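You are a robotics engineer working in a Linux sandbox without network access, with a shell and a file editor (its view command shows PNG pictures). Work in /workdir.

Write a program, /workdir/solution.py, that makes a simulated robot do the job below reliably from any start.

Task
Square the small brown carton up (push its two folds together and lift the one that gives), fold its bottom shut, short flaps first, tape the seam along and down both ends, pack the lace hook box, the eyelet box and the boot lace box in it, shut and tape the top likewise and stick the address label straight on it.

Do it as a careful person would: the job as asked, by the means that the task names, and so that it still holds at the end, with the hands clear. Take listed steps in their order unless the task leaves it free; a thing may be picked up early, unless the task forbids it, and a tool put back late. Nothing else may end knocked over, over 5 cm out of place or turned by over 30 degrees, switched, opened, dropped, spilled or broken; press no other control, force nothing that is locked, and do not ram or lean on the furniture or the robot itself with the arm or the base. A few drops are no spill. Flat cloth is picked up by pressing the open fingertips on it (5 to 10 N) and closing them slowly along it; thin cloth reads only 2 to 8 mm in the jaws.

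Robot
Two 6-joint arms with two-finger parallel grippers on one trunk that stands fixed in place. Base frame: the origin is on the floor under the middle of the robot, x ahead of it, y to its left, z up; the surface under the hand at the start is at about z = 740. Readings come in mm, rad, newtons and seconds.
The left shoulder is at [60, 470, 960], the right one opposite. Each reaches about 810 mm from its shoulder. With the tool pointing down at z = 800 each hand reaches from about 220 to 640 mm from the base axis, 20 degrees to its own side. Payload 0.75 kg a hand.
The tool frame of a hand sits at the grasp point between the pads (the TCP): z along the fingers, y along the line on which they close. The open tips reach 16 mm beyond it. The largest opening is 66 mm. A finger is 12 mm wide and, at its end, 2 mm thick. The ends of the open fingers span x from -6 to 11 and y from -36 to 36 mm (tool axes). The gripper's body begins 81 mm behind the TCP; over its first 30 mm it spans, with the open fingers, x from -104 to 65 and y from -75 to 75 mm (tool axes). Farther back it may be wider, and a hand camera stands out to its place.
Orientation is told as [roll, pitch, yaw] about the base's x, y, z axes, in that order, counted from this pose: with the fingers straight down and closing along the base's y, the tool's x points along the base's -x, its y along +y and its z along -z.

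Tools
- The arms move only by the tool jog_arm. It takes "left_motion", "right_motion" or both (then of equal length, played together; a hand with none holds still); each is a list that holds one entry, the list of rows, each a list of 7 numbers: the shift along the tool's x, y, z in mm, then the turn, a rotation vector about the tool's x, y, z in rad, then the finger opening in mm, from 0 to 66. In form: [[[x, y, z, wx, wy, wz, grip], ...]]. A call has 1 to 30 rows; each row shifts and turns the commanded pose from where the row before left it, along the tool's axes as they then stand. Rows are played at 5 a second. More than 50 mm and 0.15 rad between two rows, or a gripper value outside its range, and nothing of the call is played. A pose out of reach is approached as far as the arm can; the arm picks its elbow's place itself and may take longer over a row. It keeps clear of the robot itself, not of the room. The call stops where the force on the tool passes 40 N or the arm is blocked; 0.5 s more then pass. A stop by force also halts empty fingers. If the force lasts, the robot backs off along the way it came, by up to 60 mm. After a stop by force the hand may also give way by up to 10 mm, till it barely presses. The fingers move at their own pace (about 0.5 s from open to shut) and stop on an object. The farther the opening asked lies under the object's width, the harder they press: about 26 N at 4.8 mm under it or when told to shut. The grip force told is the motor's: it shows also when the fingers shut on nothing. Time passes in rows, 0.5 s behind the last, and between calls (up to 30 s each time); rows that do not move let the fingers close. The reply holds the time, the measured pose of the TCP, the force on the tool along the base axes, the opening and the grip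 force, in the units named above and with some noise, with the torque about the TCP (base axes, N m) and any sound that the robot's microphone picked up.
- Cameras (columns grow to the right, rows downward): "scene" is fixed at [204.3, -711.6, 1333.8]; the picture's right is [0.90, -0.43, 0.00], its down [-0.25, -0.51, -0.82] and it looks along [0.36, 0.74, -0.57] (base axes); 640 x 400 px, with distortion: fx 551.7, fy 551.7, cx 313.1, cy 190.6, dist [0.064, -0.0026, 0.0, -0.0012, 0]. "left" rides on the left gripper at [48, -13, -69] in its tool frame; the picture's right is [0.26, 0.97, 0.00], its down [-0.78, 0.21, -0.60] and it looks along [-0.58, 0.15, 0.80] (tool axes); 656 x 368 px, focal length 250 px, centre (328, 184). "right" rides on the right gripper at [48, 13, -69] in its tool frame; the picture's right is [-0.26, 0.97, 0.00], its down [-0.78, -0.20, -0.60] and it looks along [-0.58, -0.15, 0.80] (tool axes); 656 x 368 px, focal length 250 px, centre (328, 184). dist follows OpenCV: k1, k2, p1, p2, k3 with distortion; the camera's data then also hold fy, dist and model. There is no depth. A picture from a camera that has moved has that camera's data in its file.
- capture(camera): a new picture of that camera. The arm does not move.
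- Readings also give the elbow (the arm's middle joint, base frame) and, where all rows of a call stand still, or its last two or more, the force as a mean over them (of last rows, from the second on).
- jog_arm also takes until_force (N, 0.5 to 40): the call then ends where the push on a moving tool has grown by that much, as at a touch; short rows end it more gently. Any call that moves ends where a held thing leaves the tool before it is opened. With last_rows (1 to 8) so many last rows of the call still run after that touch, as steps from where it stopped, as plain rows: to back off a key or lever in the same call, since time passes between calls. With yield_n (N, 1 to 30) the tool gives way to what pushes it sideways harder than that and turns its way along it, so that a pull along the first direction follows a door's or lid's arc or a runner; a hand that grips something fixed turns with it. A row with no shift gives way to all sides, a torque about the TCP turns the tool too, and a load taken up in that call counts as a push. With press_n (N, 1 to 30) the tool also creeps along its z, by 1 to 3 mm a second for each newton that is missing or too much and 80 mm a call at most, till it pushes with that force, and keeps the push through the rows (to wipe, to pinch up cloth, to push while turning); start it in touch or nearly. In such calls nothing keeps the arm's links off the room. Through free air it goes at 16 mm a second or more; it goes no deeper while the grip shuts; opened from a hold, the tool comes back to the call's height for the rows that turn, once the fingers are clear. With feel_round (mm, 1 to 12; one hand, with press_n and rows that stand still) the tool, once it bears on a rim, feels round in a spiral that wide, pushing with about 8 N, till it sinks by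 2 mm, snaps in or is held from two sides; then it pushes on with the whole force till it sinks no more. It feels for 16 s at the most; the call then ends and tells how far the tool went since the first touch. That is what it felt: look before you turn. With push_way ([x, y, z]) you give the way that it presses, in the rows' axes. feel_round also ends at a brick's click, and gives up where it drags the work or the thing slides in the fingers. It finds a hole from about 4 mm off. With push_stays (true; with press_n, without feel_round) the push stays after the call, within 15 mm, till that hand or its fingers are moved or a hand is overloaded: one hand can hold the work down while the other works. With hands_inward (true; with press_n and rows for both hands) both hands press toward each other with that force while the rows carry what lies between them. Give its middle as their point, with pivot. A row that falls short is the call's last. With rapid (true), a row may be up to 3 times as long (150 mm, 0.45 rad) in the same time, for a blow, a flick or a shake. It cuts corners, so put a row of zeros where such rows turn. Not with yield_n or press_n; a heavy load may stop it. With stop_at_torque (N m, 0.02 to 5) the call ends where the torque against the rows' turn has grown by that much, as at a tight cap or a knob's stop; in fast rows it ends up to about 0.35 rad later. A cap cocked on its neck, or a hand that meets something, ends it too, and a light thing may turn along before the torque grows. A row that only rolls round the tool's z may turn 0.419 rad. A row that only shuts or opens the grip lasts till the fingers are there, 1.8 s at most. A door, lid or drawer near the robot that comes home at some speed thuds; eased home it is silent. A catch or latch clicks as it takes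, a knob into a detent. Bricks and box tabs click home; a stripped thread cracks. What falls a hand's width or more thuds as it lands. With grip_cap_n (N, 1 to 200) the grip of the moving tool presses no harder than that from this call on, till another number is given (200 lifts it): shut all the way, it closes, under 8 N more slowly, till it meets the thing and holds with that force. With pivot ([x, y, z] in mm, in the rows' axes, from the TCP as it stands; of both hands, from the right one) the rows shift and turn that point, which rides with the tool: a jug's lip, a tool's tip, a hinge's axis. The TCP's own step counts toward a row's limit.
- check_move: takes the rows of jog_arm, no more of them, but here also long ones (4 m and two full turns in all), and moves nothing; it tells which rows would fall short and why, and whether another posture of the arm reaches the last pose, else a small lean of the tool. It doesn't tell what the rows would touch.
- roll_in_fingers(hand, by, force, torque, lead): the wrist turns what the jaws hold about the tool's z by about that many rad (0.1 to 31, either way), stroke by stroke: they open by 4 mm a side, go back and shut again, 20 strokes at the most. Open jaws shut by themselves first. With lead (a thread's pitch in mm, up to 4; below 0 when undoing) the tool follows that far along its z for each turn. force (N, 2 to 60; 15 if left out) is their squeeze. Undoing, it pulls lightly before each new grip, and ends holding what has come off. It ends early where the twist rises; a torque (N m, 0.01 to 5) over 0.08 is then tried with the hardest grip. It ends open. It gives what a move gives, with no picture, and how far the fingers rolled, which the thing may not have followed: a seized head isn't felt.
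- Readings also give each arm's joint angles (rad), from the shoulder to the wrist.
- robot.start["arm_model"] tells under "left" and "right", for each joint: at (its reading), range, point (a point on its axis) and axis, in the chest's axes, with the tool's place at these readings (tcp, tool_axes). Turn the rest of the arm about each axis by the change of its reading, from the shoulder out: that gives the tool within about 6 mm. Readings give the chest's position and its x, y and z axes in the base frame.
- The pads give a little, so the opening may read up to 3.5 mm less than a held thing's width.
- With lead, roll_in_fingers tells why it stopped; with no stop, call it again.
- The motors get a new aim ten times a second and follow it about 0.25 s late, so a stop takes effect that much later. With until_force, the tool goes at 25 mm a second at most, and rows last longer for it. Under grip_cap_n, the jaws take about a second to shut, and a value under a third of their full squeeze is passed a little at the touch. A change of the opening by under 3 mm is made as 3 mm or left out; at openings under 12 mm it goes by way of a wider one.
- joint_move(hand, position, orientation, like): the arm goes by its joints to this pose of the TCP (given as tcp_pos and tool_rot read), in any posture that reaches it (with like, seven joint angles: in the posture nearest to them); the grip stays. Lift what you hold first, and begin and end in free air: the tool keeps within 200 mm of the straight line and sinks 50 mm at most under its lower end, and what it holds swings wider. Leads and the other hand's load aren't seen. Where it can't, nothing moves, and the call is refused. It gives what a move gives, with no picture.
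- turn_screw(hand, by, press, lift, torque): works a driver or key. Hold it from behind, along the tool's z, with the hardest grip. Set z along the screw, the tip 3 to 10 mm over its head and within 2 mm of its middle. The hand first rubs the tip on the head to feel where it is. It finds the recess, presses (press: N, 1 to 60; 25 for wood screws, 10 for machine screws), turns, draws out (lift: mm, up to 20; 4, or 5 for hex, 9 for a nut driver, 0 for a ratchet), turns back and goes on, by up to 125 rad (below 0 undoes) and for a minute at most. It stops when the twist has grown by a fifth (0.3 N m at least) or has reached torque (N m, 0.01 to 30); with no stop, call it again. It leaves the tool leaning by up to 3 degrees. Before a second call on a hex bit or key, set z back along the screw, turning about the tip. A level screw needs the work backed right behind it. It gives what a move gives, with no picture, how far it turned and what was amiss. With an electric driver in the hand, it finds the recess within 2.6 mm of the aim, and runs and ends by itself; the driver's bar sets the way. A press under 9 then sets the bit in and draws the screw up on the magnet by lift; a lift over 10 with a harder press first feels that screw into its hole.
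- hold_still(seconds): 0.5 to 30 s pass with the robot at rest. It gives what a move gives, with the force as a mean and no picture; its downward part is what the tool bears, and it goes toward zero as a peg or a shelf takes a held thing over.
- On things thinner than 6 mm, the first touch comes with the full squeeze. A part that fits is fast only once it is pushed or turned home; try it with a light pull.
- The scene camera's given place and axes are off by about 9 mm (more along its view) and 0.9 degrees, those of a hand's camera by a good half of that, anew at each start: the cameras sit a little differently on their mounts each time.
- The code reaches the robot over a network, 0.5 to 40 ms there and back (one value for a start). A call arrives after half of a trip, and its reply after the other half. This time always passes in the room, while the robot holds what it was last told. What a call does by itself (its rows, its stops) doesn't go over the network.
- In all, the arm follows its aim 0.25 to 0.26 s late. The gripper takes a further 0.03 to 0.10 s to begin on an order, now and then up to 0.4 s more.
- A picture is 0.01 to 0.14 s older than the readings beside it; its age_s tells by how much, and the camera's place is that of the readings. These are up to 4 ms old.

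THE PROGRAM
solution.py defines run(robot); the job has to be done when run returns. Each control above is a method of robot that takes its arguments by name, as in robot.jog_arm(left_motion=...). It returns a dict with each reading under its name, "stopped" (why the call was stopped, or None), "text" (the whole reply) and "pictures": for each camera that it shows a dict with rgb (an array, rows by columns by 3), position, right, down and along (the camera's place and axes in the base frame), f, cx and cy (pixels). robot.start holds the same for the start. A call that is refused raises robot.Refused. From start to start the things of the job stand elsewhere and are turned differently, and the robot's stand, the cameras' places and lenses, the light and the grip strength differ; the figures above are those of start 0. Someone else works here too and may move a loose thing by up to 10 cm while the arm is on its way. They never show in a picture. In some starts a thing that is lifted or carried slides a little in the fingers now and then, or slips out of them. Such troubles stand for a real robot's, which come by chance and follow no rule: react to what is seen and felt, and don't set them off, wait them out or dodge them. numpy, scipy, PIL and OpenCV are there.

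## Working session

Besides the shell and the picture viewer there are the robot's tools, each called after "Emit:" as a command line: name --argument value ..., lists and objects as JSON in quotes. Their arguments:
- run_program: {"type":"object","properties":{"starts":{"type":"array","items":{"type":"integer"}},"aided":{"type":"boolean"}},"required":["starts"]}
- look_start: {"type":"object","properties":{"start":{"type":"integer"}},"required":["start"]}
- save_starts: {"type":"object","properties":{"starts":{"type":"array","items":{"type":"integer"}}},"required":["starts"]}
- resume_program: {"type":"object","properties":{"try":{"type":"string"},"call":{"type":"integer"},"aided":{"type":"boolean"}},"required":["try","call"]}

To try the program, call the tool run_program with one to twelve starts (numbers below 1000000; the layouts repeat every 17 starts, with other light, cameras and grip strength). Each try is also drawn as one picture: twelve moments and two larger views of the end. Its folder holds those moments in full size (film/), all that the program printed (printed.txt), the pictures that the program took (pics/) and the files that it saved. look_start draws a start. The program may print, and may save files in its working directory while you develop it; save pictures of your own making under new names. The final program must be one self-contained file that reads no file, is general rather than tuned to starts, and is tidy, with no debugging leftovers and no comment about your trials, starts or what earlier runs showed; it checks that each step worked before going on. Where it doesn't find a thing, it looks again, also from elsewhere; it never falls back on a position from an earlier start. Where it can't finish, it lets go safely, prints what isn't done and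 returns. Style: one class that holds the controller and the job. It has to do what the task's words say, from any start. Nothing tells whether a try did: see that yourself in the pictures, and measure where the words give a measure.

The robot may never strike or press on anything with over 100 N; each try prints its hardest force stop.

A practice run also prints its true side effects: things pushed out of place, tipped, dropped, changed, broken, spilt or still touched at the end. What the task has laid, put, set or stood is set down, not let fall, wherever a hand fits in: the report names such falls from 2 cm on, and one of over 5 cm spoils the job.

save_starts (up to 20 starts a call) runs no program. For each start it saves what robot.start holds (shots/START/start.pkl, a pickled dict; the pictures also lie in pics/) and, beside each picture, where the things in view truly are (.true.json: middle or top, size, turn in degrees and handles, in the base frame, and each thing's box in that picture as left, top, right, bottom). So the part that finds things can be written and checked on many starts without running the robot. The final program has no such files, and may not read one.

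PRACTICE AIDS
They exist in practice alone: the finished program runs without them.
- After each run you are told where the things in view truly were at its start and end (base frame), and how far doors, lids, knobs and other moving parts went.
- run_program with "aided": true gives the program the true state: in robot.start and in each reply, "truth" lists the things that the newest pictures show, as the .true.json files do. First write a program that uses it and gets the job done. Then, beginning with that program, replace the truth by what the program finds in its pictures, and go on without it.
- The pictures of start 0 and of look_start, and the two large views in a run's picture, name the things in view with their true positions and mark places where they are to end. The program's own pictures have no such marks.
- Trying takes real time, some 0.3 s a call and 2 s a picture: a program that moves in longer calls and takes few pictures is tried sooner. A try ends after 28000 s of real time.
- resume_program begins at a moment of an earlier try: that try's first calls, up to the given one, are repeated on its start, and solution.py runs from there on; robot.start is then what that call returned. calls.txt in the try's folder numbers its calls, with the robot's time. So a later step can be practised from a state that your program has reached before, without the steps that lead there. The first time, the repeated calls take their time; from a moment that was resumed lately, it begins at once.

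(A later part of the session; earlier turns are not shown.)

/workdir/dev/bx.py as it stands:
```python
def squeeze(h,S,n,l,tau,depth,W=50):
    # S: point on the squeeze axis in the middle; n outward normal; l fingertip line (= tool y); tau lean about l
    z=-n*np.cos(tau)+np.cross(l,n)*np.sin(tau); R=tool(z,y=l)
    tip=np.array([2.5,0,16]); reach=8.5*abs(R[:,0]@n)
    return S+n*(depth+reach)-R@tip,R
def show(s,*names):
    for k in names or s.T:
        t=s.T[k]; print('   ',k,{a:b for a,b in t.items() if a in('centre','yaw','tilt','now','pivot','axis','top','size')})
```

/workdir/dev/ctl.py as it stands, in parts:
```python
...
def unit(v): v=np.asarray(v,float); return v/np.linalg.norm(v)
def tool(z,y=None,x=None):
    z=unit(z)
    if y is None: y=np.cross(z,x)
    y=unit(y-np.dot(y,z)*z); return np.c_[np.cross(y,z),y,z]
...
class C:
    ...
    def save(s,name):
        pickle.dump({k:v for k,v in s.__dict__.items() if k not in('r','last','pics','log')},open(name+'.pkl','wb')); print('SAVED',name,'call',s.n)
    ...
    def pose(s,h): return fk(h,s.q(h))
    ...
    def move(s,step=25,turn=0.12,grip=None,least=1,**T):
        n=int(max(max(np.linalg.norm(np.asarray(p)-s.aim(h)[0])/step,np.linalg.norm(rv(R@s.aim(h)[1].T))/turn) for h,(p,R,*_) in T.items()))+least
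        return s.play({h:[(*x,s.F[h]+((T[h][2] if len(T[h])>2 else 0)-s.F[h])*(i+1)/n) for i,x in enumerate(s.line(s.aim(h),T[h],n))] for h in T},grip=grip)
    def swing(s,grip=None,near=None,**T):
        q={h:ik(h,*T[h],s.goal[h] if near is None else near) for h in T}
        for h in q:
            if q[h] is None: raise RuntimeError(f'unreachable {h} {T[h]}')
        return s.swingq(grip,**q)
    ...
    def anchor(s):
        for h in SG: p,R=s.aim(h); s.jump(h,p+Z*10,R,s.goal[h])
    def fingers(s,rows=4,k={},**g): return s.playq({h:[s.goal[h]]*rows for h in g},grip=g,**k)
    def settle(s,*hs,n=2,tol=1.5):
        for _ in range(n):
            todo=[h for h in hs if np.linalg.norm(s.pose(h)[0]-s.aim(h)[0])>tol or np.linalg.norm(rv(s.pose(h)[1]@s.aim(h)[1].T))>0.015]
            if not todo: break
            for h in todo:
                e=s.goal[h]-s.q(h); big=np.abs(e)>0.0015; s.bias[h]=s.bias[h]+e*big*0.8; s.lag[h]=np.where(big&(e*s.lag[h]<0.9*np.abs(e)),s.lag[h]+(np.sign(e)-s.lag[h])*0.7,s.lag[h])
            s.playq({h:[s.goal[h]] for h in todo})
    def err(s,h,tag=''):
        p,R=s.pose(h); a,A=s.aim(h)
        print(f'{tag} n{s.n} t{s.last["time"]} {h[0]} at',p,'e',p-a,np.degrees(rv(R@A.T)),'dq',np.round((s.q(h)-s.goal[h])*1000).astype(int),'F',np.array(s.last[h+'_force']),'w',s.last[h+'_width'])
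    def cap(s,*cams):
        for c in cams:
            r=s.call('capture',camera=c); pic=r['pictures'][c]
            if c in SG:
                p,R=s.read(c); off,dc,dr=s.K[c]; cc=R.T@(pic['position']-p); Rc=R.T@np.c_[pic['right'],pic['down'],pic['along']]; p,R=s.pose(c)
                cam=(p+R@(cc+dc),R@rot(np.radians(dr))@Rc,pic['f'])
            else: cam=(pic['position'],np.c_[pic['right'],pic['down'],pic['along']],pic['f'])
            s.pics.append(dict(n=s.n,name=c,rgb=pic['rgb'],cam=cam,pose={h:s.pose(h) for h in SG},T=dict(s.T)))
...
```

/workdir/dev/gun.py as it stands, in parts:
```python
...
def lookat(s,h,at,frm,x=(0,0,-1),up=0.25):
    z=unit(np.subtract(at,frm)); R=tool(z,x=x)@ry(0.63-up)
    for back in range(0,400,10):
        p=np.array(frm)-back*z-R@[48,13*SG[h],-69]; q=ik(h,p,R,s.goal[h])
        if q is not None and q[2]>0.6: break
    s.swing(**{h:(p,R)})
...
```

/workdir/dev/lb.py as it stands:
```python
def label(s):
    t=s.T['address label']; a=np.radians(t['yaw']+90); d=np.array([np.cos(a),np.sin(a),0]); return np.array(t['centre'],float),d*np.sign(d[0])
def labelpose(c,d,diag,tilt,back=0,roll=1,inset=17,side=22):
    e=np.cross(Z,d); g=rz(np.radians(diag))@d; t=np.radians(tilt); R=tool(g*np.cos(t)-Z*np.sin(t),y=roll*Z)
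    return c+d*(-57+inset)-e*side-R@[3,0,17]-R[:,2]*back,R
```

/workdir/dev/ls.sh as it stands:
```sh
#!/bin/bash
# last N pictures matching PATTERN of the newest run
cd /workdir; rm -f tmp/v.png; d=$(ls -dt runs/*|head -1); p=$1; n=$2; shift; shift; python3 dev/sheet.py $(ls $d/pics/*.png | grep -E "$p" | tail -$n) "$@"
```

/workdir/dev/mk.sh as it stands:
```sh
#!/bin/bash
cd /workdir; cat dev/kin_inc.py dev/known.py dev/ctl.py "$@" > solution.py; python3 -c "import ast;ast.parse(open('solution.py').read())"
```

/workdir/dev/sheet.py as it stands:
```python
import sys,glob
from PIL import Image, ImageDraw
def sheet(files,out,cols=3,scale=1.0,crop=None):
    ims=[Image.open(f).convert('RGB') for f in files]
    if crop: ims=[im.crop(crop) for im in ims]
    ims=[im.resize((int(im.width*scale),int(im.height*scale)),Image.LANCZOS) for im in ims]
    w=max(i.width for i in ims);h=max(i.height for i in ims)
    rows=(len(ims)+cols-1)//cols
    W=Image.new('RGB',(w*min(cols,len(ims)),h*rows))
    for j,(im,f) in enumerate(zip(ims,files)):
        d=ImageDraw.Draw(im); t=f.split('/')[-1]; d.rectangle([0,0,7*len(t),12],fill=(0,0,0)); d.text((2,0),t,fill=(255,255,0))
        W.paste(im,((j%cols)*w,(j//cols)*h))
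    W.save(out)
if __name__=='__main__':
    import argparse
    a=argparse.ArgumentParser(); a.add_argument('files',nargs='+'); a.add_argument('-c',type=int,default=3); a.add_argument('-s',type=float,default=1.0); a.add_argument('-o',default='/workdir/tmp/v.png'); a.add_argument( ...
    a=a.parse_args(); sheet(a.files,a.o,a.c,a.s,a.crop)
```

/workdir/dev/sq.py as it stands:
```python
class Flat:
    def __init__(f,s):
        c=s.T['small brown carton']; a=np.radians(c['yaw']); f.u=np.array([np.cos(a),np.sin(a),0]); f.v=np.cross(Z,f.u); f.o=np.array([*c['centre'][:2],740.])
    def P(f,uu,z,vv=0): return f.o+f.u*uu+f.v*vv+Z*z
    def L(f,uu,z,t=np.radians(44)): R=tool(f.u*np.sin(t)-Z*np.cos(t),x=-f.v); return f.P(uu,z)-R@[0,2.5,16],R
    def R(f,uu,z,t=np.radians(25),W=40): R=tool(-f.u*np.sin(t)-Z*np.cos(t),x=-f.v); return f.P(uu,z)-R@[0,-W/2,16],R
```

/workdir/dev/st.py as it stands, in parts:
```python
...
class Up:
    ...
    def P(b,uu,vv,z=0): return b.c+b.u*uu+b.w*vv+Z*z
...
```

View /workdir/tmp/v.png

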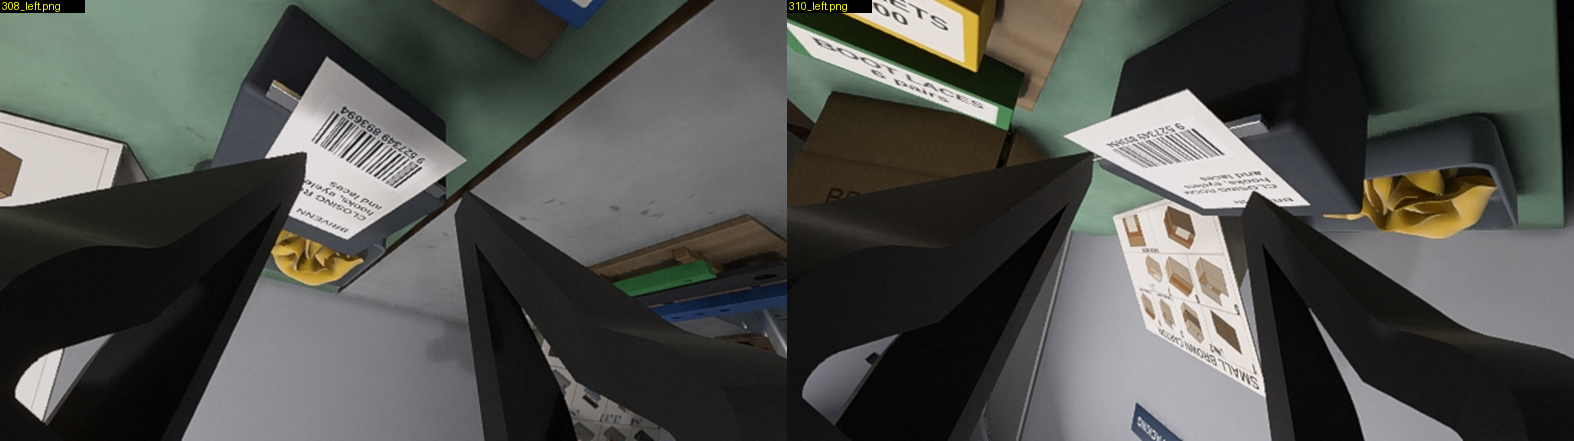

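```bash
cd /workdir; cat > dev/e30.py <<'EOF'
def job(robot,box):
    s=C(robot,state='/workdir/runs/046_start5/a.pkl'); box.append(s); s.anchor()
    c,d=label(s); p,R=labelpose(c,d,40,20); g=unit(R[:,2]*[1,1,0])
    def look(t): s.cap('scene','left'); s.err('left',t); print('   ',s.T['address label'])
    s.swing(left=(p-g*40+Z*90,R),grip=dict(left=30)); s.move(left=(p-g*40,R)); s.settle('left'); s.move(left=(p,R),step=8); s.settle('left'); look('at')
    s.fingers(left=0); look('shut'); s.save('a')
    s.move(left=(p-d*15+Z*15,R),step=5); look('pull'); s.move(left=(p-d*50+Z*60,R),step=8); look('pull'); s.move(left=(p-d*50+Z*160,R),step=15); look('up'); s.save('b')
    b=Up(s); q,Q=labelpose(b.P(0,0,3.5),b.u,40,20); s.swing(left=(q+Z*90,Q)); s.settle('left'); look('over')
    lookat(s,'right',b.P(0,0,50),b.P(0,200,110),up=0.1); s.cap('right'); s.save('c')
EOF
dev/mk.sh dev/sq.py dev/bx.py dev/st.py dev/gun.py dev/lb.py dev/e30.py
```

```text
(no output)
```

Emit:
resume_program --try "046_start5" --call 247 --aided true

```text
start 5: the program ran to its end; ended at 443 s after 27 calls; force stops 0; side effects: carton label is still touched; picture: runs/058_start5/film.png
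truly, at the start (base frame, mm): small brown carton middle [405.0, -157.0, 742.0], turned -93.0 degrees; lace hook box middle [316.0, 203.0, 766.0], turned -86.0 degrees; small brown carton inside top [361.0, -155.0, 813.0], turned -93.0 degrees; eyelet box middle [321.0, 117.0, 765.0], turned -86.0 degrees; boot lace box middle [327.0, 33.0, 764.0], turned -86.0 degrees; address label middle [461.0, 171.0, 815.0], turned -101.0 degrees; small brown carton back wall middle [398.0, -297.0, 751.0], turned to 178.0 degrees (shut 90.0, open 0.0); small brown carton left wall middle [407.0, -127.0, 748.0], turned to 2.0 degrees (shut 90.0, open 0.0); small brown carton left bottom flap middle [325.0, -122.0, 748.0], turned to 0.0 degrees (shut 90.0, open 0.0); small brown carton front bottom flap middle [319.0, -152.0, 742.0], turned to 0.0 degrees (shut 90.0, open 0.0); small brown carton back bottom flap middle [312.0, -292.0, 751.0], turned to 0.0 degrees (shut 90.0, open 0.0); small brown carton right wall middle [396.0, -327.0, 744.0], turned to 2.0 degrees (shut 90.0, open 0.0); small brown carton right bottom flap middle [314.0, -322.0, 744.0], turned to -0.0 degrees (shut 90.0, open 0.0); small brown carton left top flap middle [489.0, -131.0, 748.0], turned to 0.0 degrees (shut 90.0, open 0.0); small brown carton front top flap middle [492.0, -162.0, 742.0], turned to 0.0 degrees (shut 90.0, open 0.0); small brown carton back top flap middle [484.0, -301.0, 751.0], turned to 0.0 degrees (shut 90.0, open 0.0)
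truly, at the end (base frame, mm): small brown carton middle [313.0, -127.0, 861.0], turned -143.0 degrees; lace hook box middle [316.0, 203.0, 766.0], turned -86.0 degrees; small brown carton inside top [357.0, -184.0, 906.0], turned -143.0 degrees; eyelet box middle [350.0, 136.0, 765.0], turned -80.0 degrees; boot lace box middle [326.0, 34.0, 764.0], turned -86.0 degrees; address label middle [361.0, -185.0, 974.0], turned 133.0 degrees; small brown carton left bottom flap middle [407.0, -145.0, 908.0], turned to 90.0 degrees (shut 90.0, open 0.0); small brown carton front bottom flap middle [335.0, -156.0, 912.0], turned to 90.3 degrees (shut 90.0, open 0.0); small brown carton back bottom flap middle [376.0, -215.0, 912.0], turned to 90.3 degrees (shut 90.0, open 0.0); small brown carton back wall middle [398.0, -243.0, 861.0], turned to 91.4 degrees (shut 90.0, open 0.0); small brown carton right bottom flap middle [303.0, -226.0, 908.0], turned to 90.0 degrees (shut 90.0, open 0.0); small brown carton left wall middle [436.0, -123.0, 861.0], turned to 88.6 degrees (shut 90.0, open 0.0); small brown carton right wall middle [275.0, -247.0, 861.0], turned to 88.6 degrees (shut 90.0, open 0.0); small brown carton back top flap middle [398.0, -243.0, 775.0], turned to 0.3 degrees (shut 90.0, open 0.0); small brown carton right top flap middle [275.0, -247.0, 779.0], turned to 0.1 degrees (shut 90.0, open 0.0); carton leaflet middle [741.0, -184.0, 873.0], turned -81.0 degrees
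truly, parts that move: small brown carton back wall turns from 90 (shut) to 0 (open) degrees: 178 at the start, 91.4 to 178 on the way, 91.4 at the end; small brown carton left wall turns from 90 (shut) to 0 (open) degrees: 2 at the start, 2 to 88.6 on the way, 88.6 at the end; small brown carton left bottom flap turns from 90 (shut) to 0 (open) degrees: 0 at the start, 0 to 90 on the way, 90 at the end; small brown carton front bottom flap turns from 90 (shut) to 0 (open) degrees: 0 at the start, 0 to 90.3 on the way, 90.3 at the end; small brown carton back bottom flap turns from 90 (shut) to 0 (open) degrees: 0 at the start, 0 to 90.3 on the way, 90.3 at the end; small brown carton right wall turns from 90 (shut) to 0 (open) degrees: 2 at the start, 2 to 88.6 on the way, 88.6 at the end; small brown carton right bottom flap turns from 90 (shut) to 0 (open) degrees: -0 at the start, -0 to 90 on the way, 90 at the end; small brown carton left top flap turns from 90 (shut) to 0 (open) degrees: 0 at the start, 0 to 0 on the way, -0 at the end
at n255 t423.4 l at [404.5 146.6 821. ] e [-0.5 -0.1  0.2] [-0.  -0.1  0.1] dq [1 0 0 0 2 3] F [  3.3 -11.9  -7.2] w 30.0
    {'name': 'address label', 'centre': [461.0, 171.0, 815.0], 'size': [76.0, 114.0, 0.0], 'yaw': -101.0, 'tilt': 0, 'foot_top_z': [814.0, 816.0]}
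shut n258 t424.9 l at [406.  146.6 829.6] e [ 1.  -0.1  8.8] [-0.3 -0.8  0.4] dq [ -1 -15  -1  -1  13  -2] F [ 0.4 -6.5  0.4] w 0.0
    {'name': 'address label', 'centre': [462.0, 171.0, 822.0], 'size': [76.0, 114.0, 0.0], 'yaw': -101.0, 'tilt': 0, 'foot_top_z': [815.0, 830.0]}
SAVED a call 258
pull n261 t426.4 l at [388.7 151.4 834.9] e [-1.6  1.8 -0.9] [ 0.2 -0.1 -0. ] dq [ 2 -1 10 -2  1  7] F [  5.6 -10.6  -8.8] w 0.0
    {'name': 'address label', 'centre': [445.0, 176.0, 825.0], 'size': [76.0, 114.0, 0.0], 'yaw': -101.0, 'tilt': 6, 'foot_top_z': [815.0, 835.0]}
pull n264 t428.6 l at [355.1 157.7 879.9] e [-0.8  1.5 -0.9] [ 0.1 -0.3  0.2] dq [ 1  2  5 -1  4  9] F [  4.8 -12.   -8.2] w 0.0
    {'name': 'address label', 'centre': [405.0, 180.0, 847.0], 'size': [76.0, 114.0, 0.0], 'yaw': -96.0, 'tilt': 33, 'foot_top_z': [815.0, 880.0]}
up n267 t430.5 l at [354.5 155.4 979.9] e [-1.4 -0.8 -0.9] [0.3 0.2 0.1] dq [ 3  5 -5  4  6 -5] F [ 0.4  1.1 -7.3] w 0.0
    {'name': 'address label', 'centre': [402.0, 176.0, 945.0], 'size': [76.0, 114.0, 0.0], 'yaw': -95.0, 'tilt': 35, 'foot_top_z': [910.0, 980.0]}
SAVED b call 267
over n272 t436.7 l at [ 374.3 -127.  1011.3] e [0.1 0.5 1. ] [-0.  -0.1 -0.3] dq [-2  1 -6 -3 -8  2] F [-13.6  14.5  -1.1] w 0.0
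    {'name': 'address label', 'centre': [361.0, -185.0, 974.0], 'size': [76.0, 114.0, 0.0], 'yaw': 133.0, 'tilt': 36, 'foot_top_z': [939.0, 1010.0]}
SAVED c call 274
```

```bash
cd /workdir; dev/ls.sh 'left|right' 6 -c 3 -s 0.8
```

```text
(no output)
```

View /workdir/tmp/v.png

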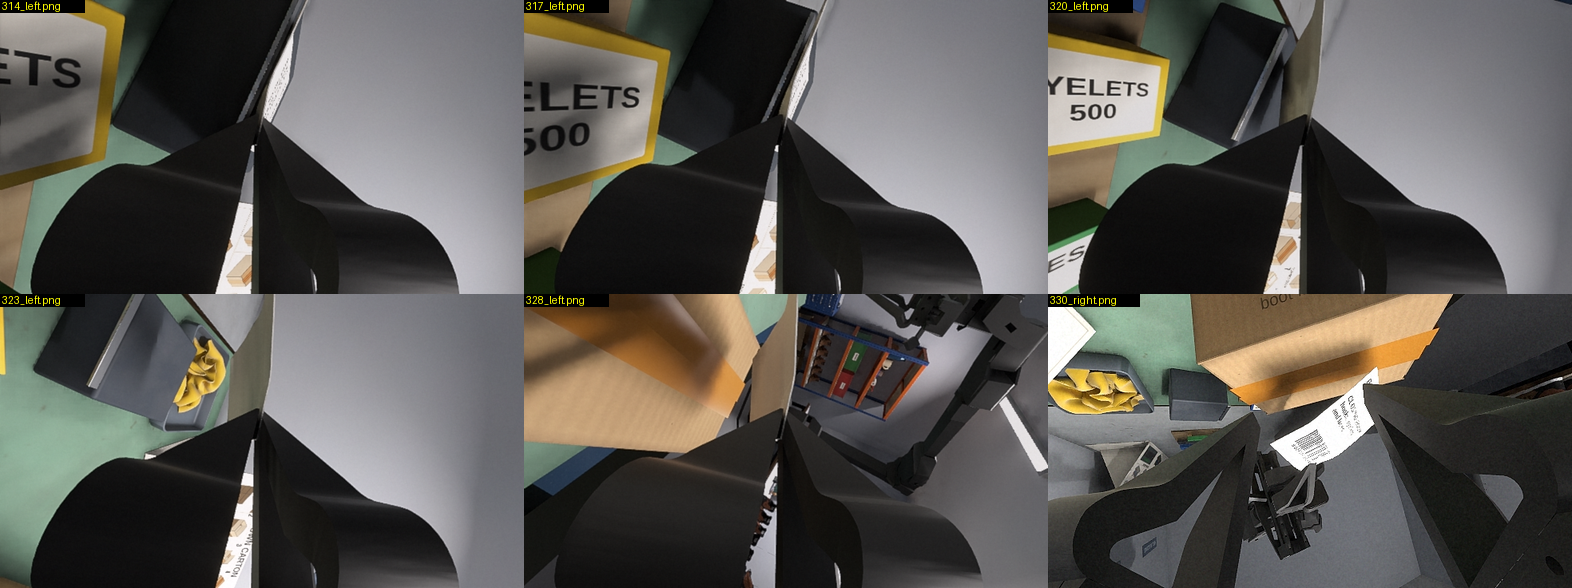

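```bash
cd /workdir; cat > dev/e31.py <<'EOF'
def job(robot,box):
    s=C(robot,state='/workdir/runs/058_start5/c.pkl'); box.append(s)
    b=Up(s); q,Q=labelpose(b.P(0,0,3.5),b.u,40,20); B=np.c_[b.u,b.v,Z]; g=unit(Q[:,2]*[1,1,0])
    lookat(s,'right',b.P(0,0,20),b.P(30,170,170),up=0.3)
    def look(t): s.cap('right'); L=s.T['address label']; print(t,B.T@(np.array(L['centre'])-b.P(0,0,3.5)),L['yaw'],L['tilt'],L['foot_top_z'],s.T['small brown carton']['yaw'],B.T@(s.pose('left')[0]-q))
    for du,z in ((16,75),(16,60),(8,40),(2,20),(0,9)): s.move(left=(q+b.u*du+Z*z,Q),step=5); look(z)
    s.save('a'); s.fingers(left=12); look('open'); s.move(left=(q+Z*10-g*25,Q),step=3); look('back');  s.move(left=(q+Z*40-g*50,Q),step=8); look('away'); s.save('b')
EOF
dev/mk.sh dev/sq.py dev/bx.py dev/st.py dev/gun.py dev/lb.py dev/e31.py
```

```text
(no output)
```

Emit:
resume_program --try "058_start5" --call 274 --aided true

```text
start 5: the program ran to its end; ended at 457 s after 17 calls; force stops 0; side effects: carton label is still touched; picture: runs/059_start5/film.png
truly, at the start (base frame, mm): small brown carton middle [405.0, -157.0, 742.0], turned -93.0 degrees; lace hook box middle [316.0, 203.0, 766.0], turned -86.0 degrees; small brown carton inside top [361.0, -155.0, 813.0], turned -93.0 degrees; eyelet box middle [321.0, 117.0, 765.0], turned -86.0 degrees; boot lace box middle [327.0, 33.0, 764.0], turned -86.0 degrees; address label middle [461.0, 171.0, 815.0], turned -101.0 degrees; small brown carton back wall middle [398.0, -297.0, 751.0], turned to 178.0 degrees (shut 90.0, open 0.0); small brown carton left wall middle [407.0, -127.0, 748.0], turned to 2.0 degrees (shut 90.0, open 0.0); small brown carton left bottom flap middle [325.0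, -122.0, 748.0], turned to 0.0 degrees (shut 90.0, open 0.0); small brown carton front bottom flap middle [319.0, -152.0, 742.0], turned to 0.0 degrees (shut 90.0, open 0.0); small brown carton back bottom flap middle [312.0, -292.0, 751.0], turned to 0.0 degrees (shut 90.0, open 0.0); small brown carton right wall middle [396.0, -327.0, 744.0], turned to 2.0 degrees (shut 90.0, open 0.0); small brown carton right bottom flap middle [314.0, -322.0, 744.0], turned to -0.0 degrees (shut 90.0, open 0.0); small brown carton left top flap middle [489.0, -131.0, 748.0], turned to 0.0 degrees (shut 90.0, open 0.0); small brown carton front top flap middle [492.0, -162.0, 742.0], turned to 0.0 degrees (shut 90.0, open 0.0); small brown carton back top flap middle [484.0, -301.0, 751.0], turned to 0.0 degrees (shut 90.0, open 0.0)
truly, at the end (base frame, mm): small brown carton middle [330.0, -75.0, 861.0], turned -139.0 degrees; lace hook box middle [316.0, 203.0, 766.0], turned -86.0 degrees; small brown carton inside top [376.0, -130.0, 906.0], turned -139.0 degrees; eyelet box middle [350.0, 136.0, 765.0], turned -80.0 degrees; boot lace box middle [326.0, 34.0, 764.0], turned -86.0 degrees; address label middle [376.0, -143.0, 936.0], turned 131.0 degrees; small brown carton front bottom flap middle [353.0, -102.0, 912.0], turned to 90.3 degrees (shut 90.0, open 0.0); small brown carton back bottom flap middle [398.0, -159.0, 912.0], turned to 90.2 degrees (shut 90.0, open 0.0); small brown carton right bottom flap middle [325.0, -174.0, 908.0], turned to 90.0 degrees (shut 90.0, open 0.0); small brown carton left wall middle [453.0, -65.0, 861.0], turned to 88.6 degrees (shut 90.0, open 0.0); small brown carton back wall middle [421.0, -187.0, 861.0], turned to 91.4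 degrees (shut 90.0, open 0.0); small brown carton right wall middle [298.0, -197.0, 861.0], turned to 88.6 degrees (shut 90.0, open 0.0); small brown carton back top flap middle [421.0, -186.0, 775.0], turned to 0.4 degrees (shut 90.0, open 0.0); small brown carton right top flap middle [298.0, -197.0, 779.0], turned to 0.1 degrees (shut 90.0, open 0.0); goods board middle [321.0, 119.0, 744.0], turned -86.0 degrees; label feeder middle [486.0, 167.0, 777.0], turned -101.0 degrees
truly, parts that move: small brown carton back wall turns from 90 (shut) to 0 (open) degrees: 178 at the start, 91.4 to 178 on the way, 91.4 at the end; small brown carton left wall turns from 90 (shut) to 0 (open) degrees: 2 at the start, 2 to 88.6 on the way, 88.6 at the end; small brown carton left bottom flap turns from 90 (shut) to 0 (open) degrees: 0 at the start, 0 to 90 on the way, 90 at the end; small brown carton front bottom flap turns from 90 (shut) to 0 (open) degrees: 0 at the start, 0 to 90.3 on the way, 90.3 at the end; small brown carton back bottom flap turns from 90 (shut) to 0 (open) degrees: 0 at the start, 0 to 90.3 on the way, 90.2 at the end; small brown carton right wall turns from 90 (shut) to 0 (open) degrees: 2 at the start, 2 to 88.6 on the way, 88.6 at the end; small brown carton right bottom flap turns from 90 (shut) to 0 (open) degrees: -0 at the start, -0 to 90 on the way, 90 at the end; small brown carton left top flap turns from 90 (shut) to 0 (open) degrees: 0 at the start, 0 to 0 on the way, 0 at the end
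75 [12.1  3.  44.5] 133.0 37 [923.0, 996.0] -143.0 [16.9 -0.5 76.1]
60 [14.1  4.  32.5] 132.0 33 [914.0, 980.0] -143.0 [17.  -0.7 61.1]
40 [ 6.3  8.7 23.5] 131.0 23 [914.0, 961.0] -143.0 [ 6.7 -0.1 42. ]
20 [ 3.3  9.7 12.5] 128.0 12 [914.0, 941.0] -143.0 [ 1.1 -0.2 21.4]
9 [2.1 8.1 7.5] 127.0 2 [914.0, 930.0] -143.0 [-0.1 -1.5 10.9]
SAVED a call 285
open [2.1 8.1 5.5] 128.0 0 [914.0, 926.0] -142.0 [-0.  -1.  11.8]
back [-18.2  -5.5   4.5] 129.0 6 [914.0, 924.0] -141.0 [-19.  -15.9  12.2]
away [-42.4 -21.   21.5] 131.0 31 [914.0, 958.0] -139.0 [-38.  -33.6  40.3]
SAVED b call 291
```

```bash
cd /workdir; dev/ls.sh 'right' 8 -c 4 -s 1 --crop 130 0 530 230
```

```text
(no output)
```

View /workdir/tmp/v.png

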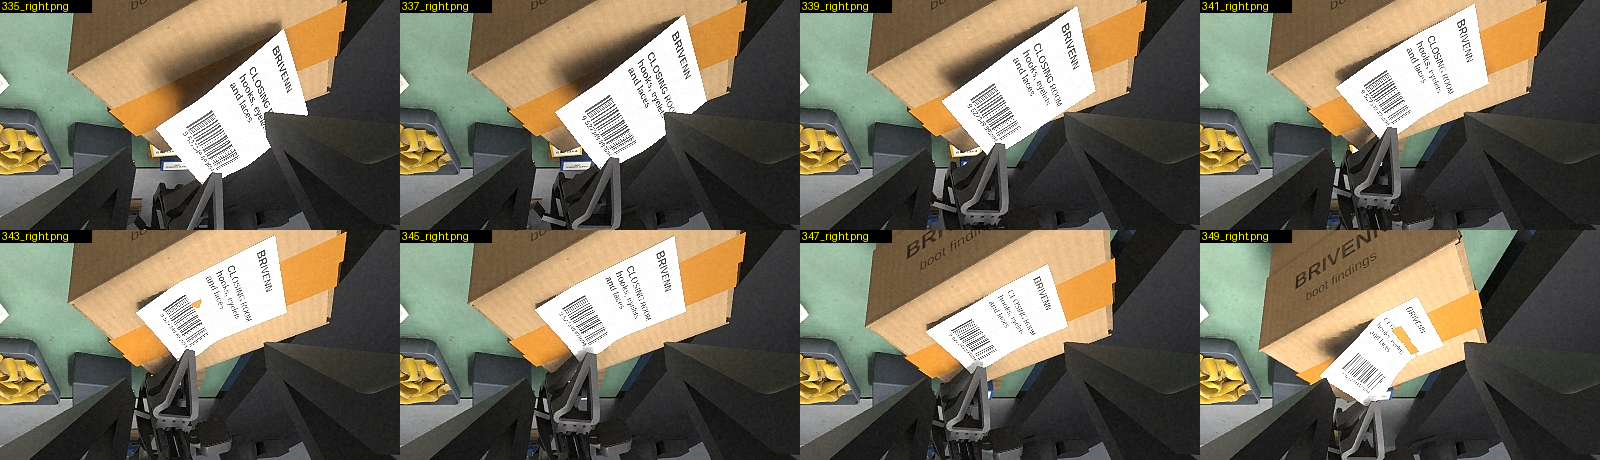

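```bash
cd /workdir; cat > dev/e32.py <<'EOF'
def job(robot,box):
    s=C(robot,state='/workdir/runs/059_start5/a.pkl'); box.append(s)
    b=Up(s); q,Q=labelpose(b.P(0,0,3.5),b.u,40,20); B=np.c_[b.u,b.v,Z]; g=unit(Q[:,2]*[1,1,0])
    def look(t): s.cap('right'); L=s.T['address label']; print(t,B.T@(np.array(L['centre'])-b.P(0,0,3.5)),L['yaw'],L['tilt'],L['foot_top_z'],s.T['small brown carton']['yaw'],B.T@(s.pose('left')[0]-q),s.last['left_force'],B.T@(Up(s).c-b.c))
    def tips(u,v,z,N=0,el=60):
        el=np.radians(el); R=tool(-b.v*np.cos(el)-Z*np.sin(el),x=-Z); return b.P(u,v,3.5+z)-R@[8,0,17],R,-Z*N
    s.move(right=tips(12,10,50),grip=dict(right=56)); s.settle('right'); s.move(right=tips(12,10,2),step=8); s.move(right=tips(12,10,0,14),least=3); look('press')
    s.fingers(left=10); look('open')
    for k in (8,16,26,40): s.move(left=(q+Z*9-g*k,Q),step=3); look(k)
    s.move(left=(q+Z*60-g*70,Q),step=10); look('away'); s.save('a')
EOF
dev/mk.sh dev/sq.py dev/bx.py dev/st.py dev/gun.py dev/lb.py dev/e32.py
```

```text
(no output)
```

Emit:
resume_program --try "059_start5" --call 285 --aided true

```text
start 5: the program ran to its end; ended at 466 s after 18 calls; force stops 0; side effects: carton label is still touched; picture: runs/060_start5/film.png
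truly, at the start (base frame, mm): small brown carton middle [405.0, -157.0, 742.0], turned -93.0 degrees; lace hook box middle [316.0, 203.0, 766.0], turned -86.0 degrees; small brown carton inside top [361.0, -155.0, 813.0], turned -93.0 degrees; eyelet box middle [321.0, 117.0, 765.0], turned -86.0 degrees; boot lace box middle [327.0, 33.0, 764.0], turned -86.0 degrees; address label middle [461.0, 171.0, 815.0], turned -101.0 degrees; small brown carton back wall middle [398.0, -297.0, 751.0], turned to 178.0 degrees (shut 90.0, open 0.0); small brown carton left wall middle [407.0, -127.0, 748.0], turned to 2.0 degrees (shut 90.0, open 0.0); small brown carton left bottom flap middle [325.0, -122.0, 748.0], turned to 0.0 degrees (shut 90.0, open 0.0); small brown carton front bottom flap middle [319.0, -152.0, 742.0], turned to 0.0 degrees (shut 90.0, open 0.0); small brown carton back bottom flap middle [312.0, -292.0, 751.0], turned to 0.0 degrees (shut 90.0, open 0.0); small brown carton right wall middle [396.0, -327.0, 744.0], turned to 2.0 degrees (shut 90.0, open 0.0); small brown carton right bottom flap middle [314.0, -322.0, 744.0], turned to -0.0 degrees (shut 90.0, open 0.0); small brown carton left top flap middle [489.0, -131.0, 748.0], turned to 0.0 degrees (shut 90.0, open 0.0); small brown carton front top flap middle [492.0, -162.0, 742.0], turned to 0.0 degrees (shut 90.0, open 0.0); small brown carton back top flap middle [484.0, -301.0, 751.0], turned to 0.0 degrees (shut 90.0, open 0.0)
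truly, at the end (base frame, mm): small brown carton middle [313.0, -126.0, 861.0], turned -143.0 degrees; lace hook box middle [316.0, 203.0, 766.0], turned -86.0 degrees; small brown carton inside top [356.0, -183.0, 906.0], turned -143.0 degrees; eyelet box middle [350.0, 136.0, 765.0], turned -80.0 degrees; boot lace box middle [326.0, 34.0, 764.0], turned -86.0 degrees; address label middle [358.0, -192.0, 915.0], turned 127.0 degrees; small brown carton back bottom flap middle [375.0, -214.0, 912.0], turned to 90.3 degrees (shut 90.0, open 0.0); small brown carton front bottom flap middle [334.0, -155.0, 912.0], turned to 90.3 degrees (shut 90.0, open 0.0); small brown carton right bottom flap middle [302.0, -225.0, 908.0], turned to 90.0 degrees (shut 90.0, open 0.0); small brown carton back wall middle [397.0, -243.0, 861.0], turned to 91.4 degrees (shut 90.0, open 0.0); small brown carton right wall middle [274.0, -246.0, 861.0], turned to 88.6 degrees (shut 90.0, open 0.0); small brown carton left wall middle [436.0, -123.0, 861.0], turned to 88.6 degrees (shut 90.0, open 0.0); small brown carton back top flap middle [397.0, -243.0, 775.0], turned to 0.2 degrees (shut 90.0, open 0.0); small brown carton right top flap middle [274.0, -246.0, 779.0], turned to 0.1 degrees (shut 90.0, open 0.0); goods board middle [321.0, 119.0, 744.0], turned -86.0 degrees; label feeder middle [486.0, 167.0, 777.0], turned -101.0 degrees
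truly, parts that move: small brown carton back wall turns from 90 (shut) to 0 (open) degrees: 178 at the start, 91.4 to 178 on the way, 91.4 at the end; small brown carton left wall turns from 90 (shut) to 0 (open) degrees: 2 at the start, 2 to 88.6 on the way, 88.6 at the end; small brown carton left bottom flap turns from 90 (shut) to 0 (open) degrees: 0 at the start, 0 to 90 on the way, 90 at the end; small brown carton front bottom flap turns from 90 (shut) to 0 (open) degrees: 0 at the start, 0 to 90.3 on the way, 90.3 at the end; small brown carton back bottom flap turns from 90 (shut) to 0 (open) degrees: 0 at the start, 0 to 90.3 on the way, 90.3 at the end; small brown carton right wall turns from 90 (shut) to 0 (open) degrees: 2 at the start, 2 to 88.6 on the way, 88.6 at the end; small brown carton right bottom flap turns from 90 (shut) to 0 (open) degrees: -0 at the start, -0 to 90 on the way, 90 at the end; small brown carton left top flap turns from 90 (shut) to 0 (open) degrees: 0 at the start, 0 to 0 on the way, 0 at the end
press [1.3 8.7 6.5] 127.0 0 [913.0, 928.0] -143.0 [-1.6 -0.7  8.9] [0.2, -1.1, 3.8] [-1.4 -0.2  0. ]
open [0.7 7.9 4.5] 127.0 0 [913.0, 925.0] -143.0 [-1.2 -0.4 10.6] [-8.2, 6.8, 4.8] [-0.6 -0.8  0. ]
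8 [0.7 7.9 3.5] 127.0 0 [913.0, 923.0] -143.0 [-5.6 -5.6 11.1] [14.7, -15.9, -4.7] [-0.6 -0.8  0. ]
16 [0.7 7.9 2.5] 127.0 0 [913.0, 921.0] -143.0 [-12.1 -10.3  11.2] [13.6, -16.2, -4.5] [-0.6 -0.8  0. ]
26 [0.7 7.9 1.5] 127.0 0 [913.0, 919.0] -143.0 [-19.1 -17.5  10.9] [13.4, -16.4, -5.3] [-1.4 -0.2  0. ]
40 [0.7 7.9 1.5] 127.0 0 [913.0, 918.0] -143.0 [-31.2 -25.9   9.9] [13.3, -15.1, -5.9] [-1.4 -0.2  0. ]
away [0.7 7.9 0.5] 127.0 0 [913.0, 917.0] -143.0 [-53.5 -45.5  60.9] [13.1, -13.8, -3.5] [-1.4 -0.2  0. ]
SAVED a call 303
```

```bash
cd /workdir; dev/ls.sh 'right' 6 -c 3 -s 0.8
```

```text
(no output)
```

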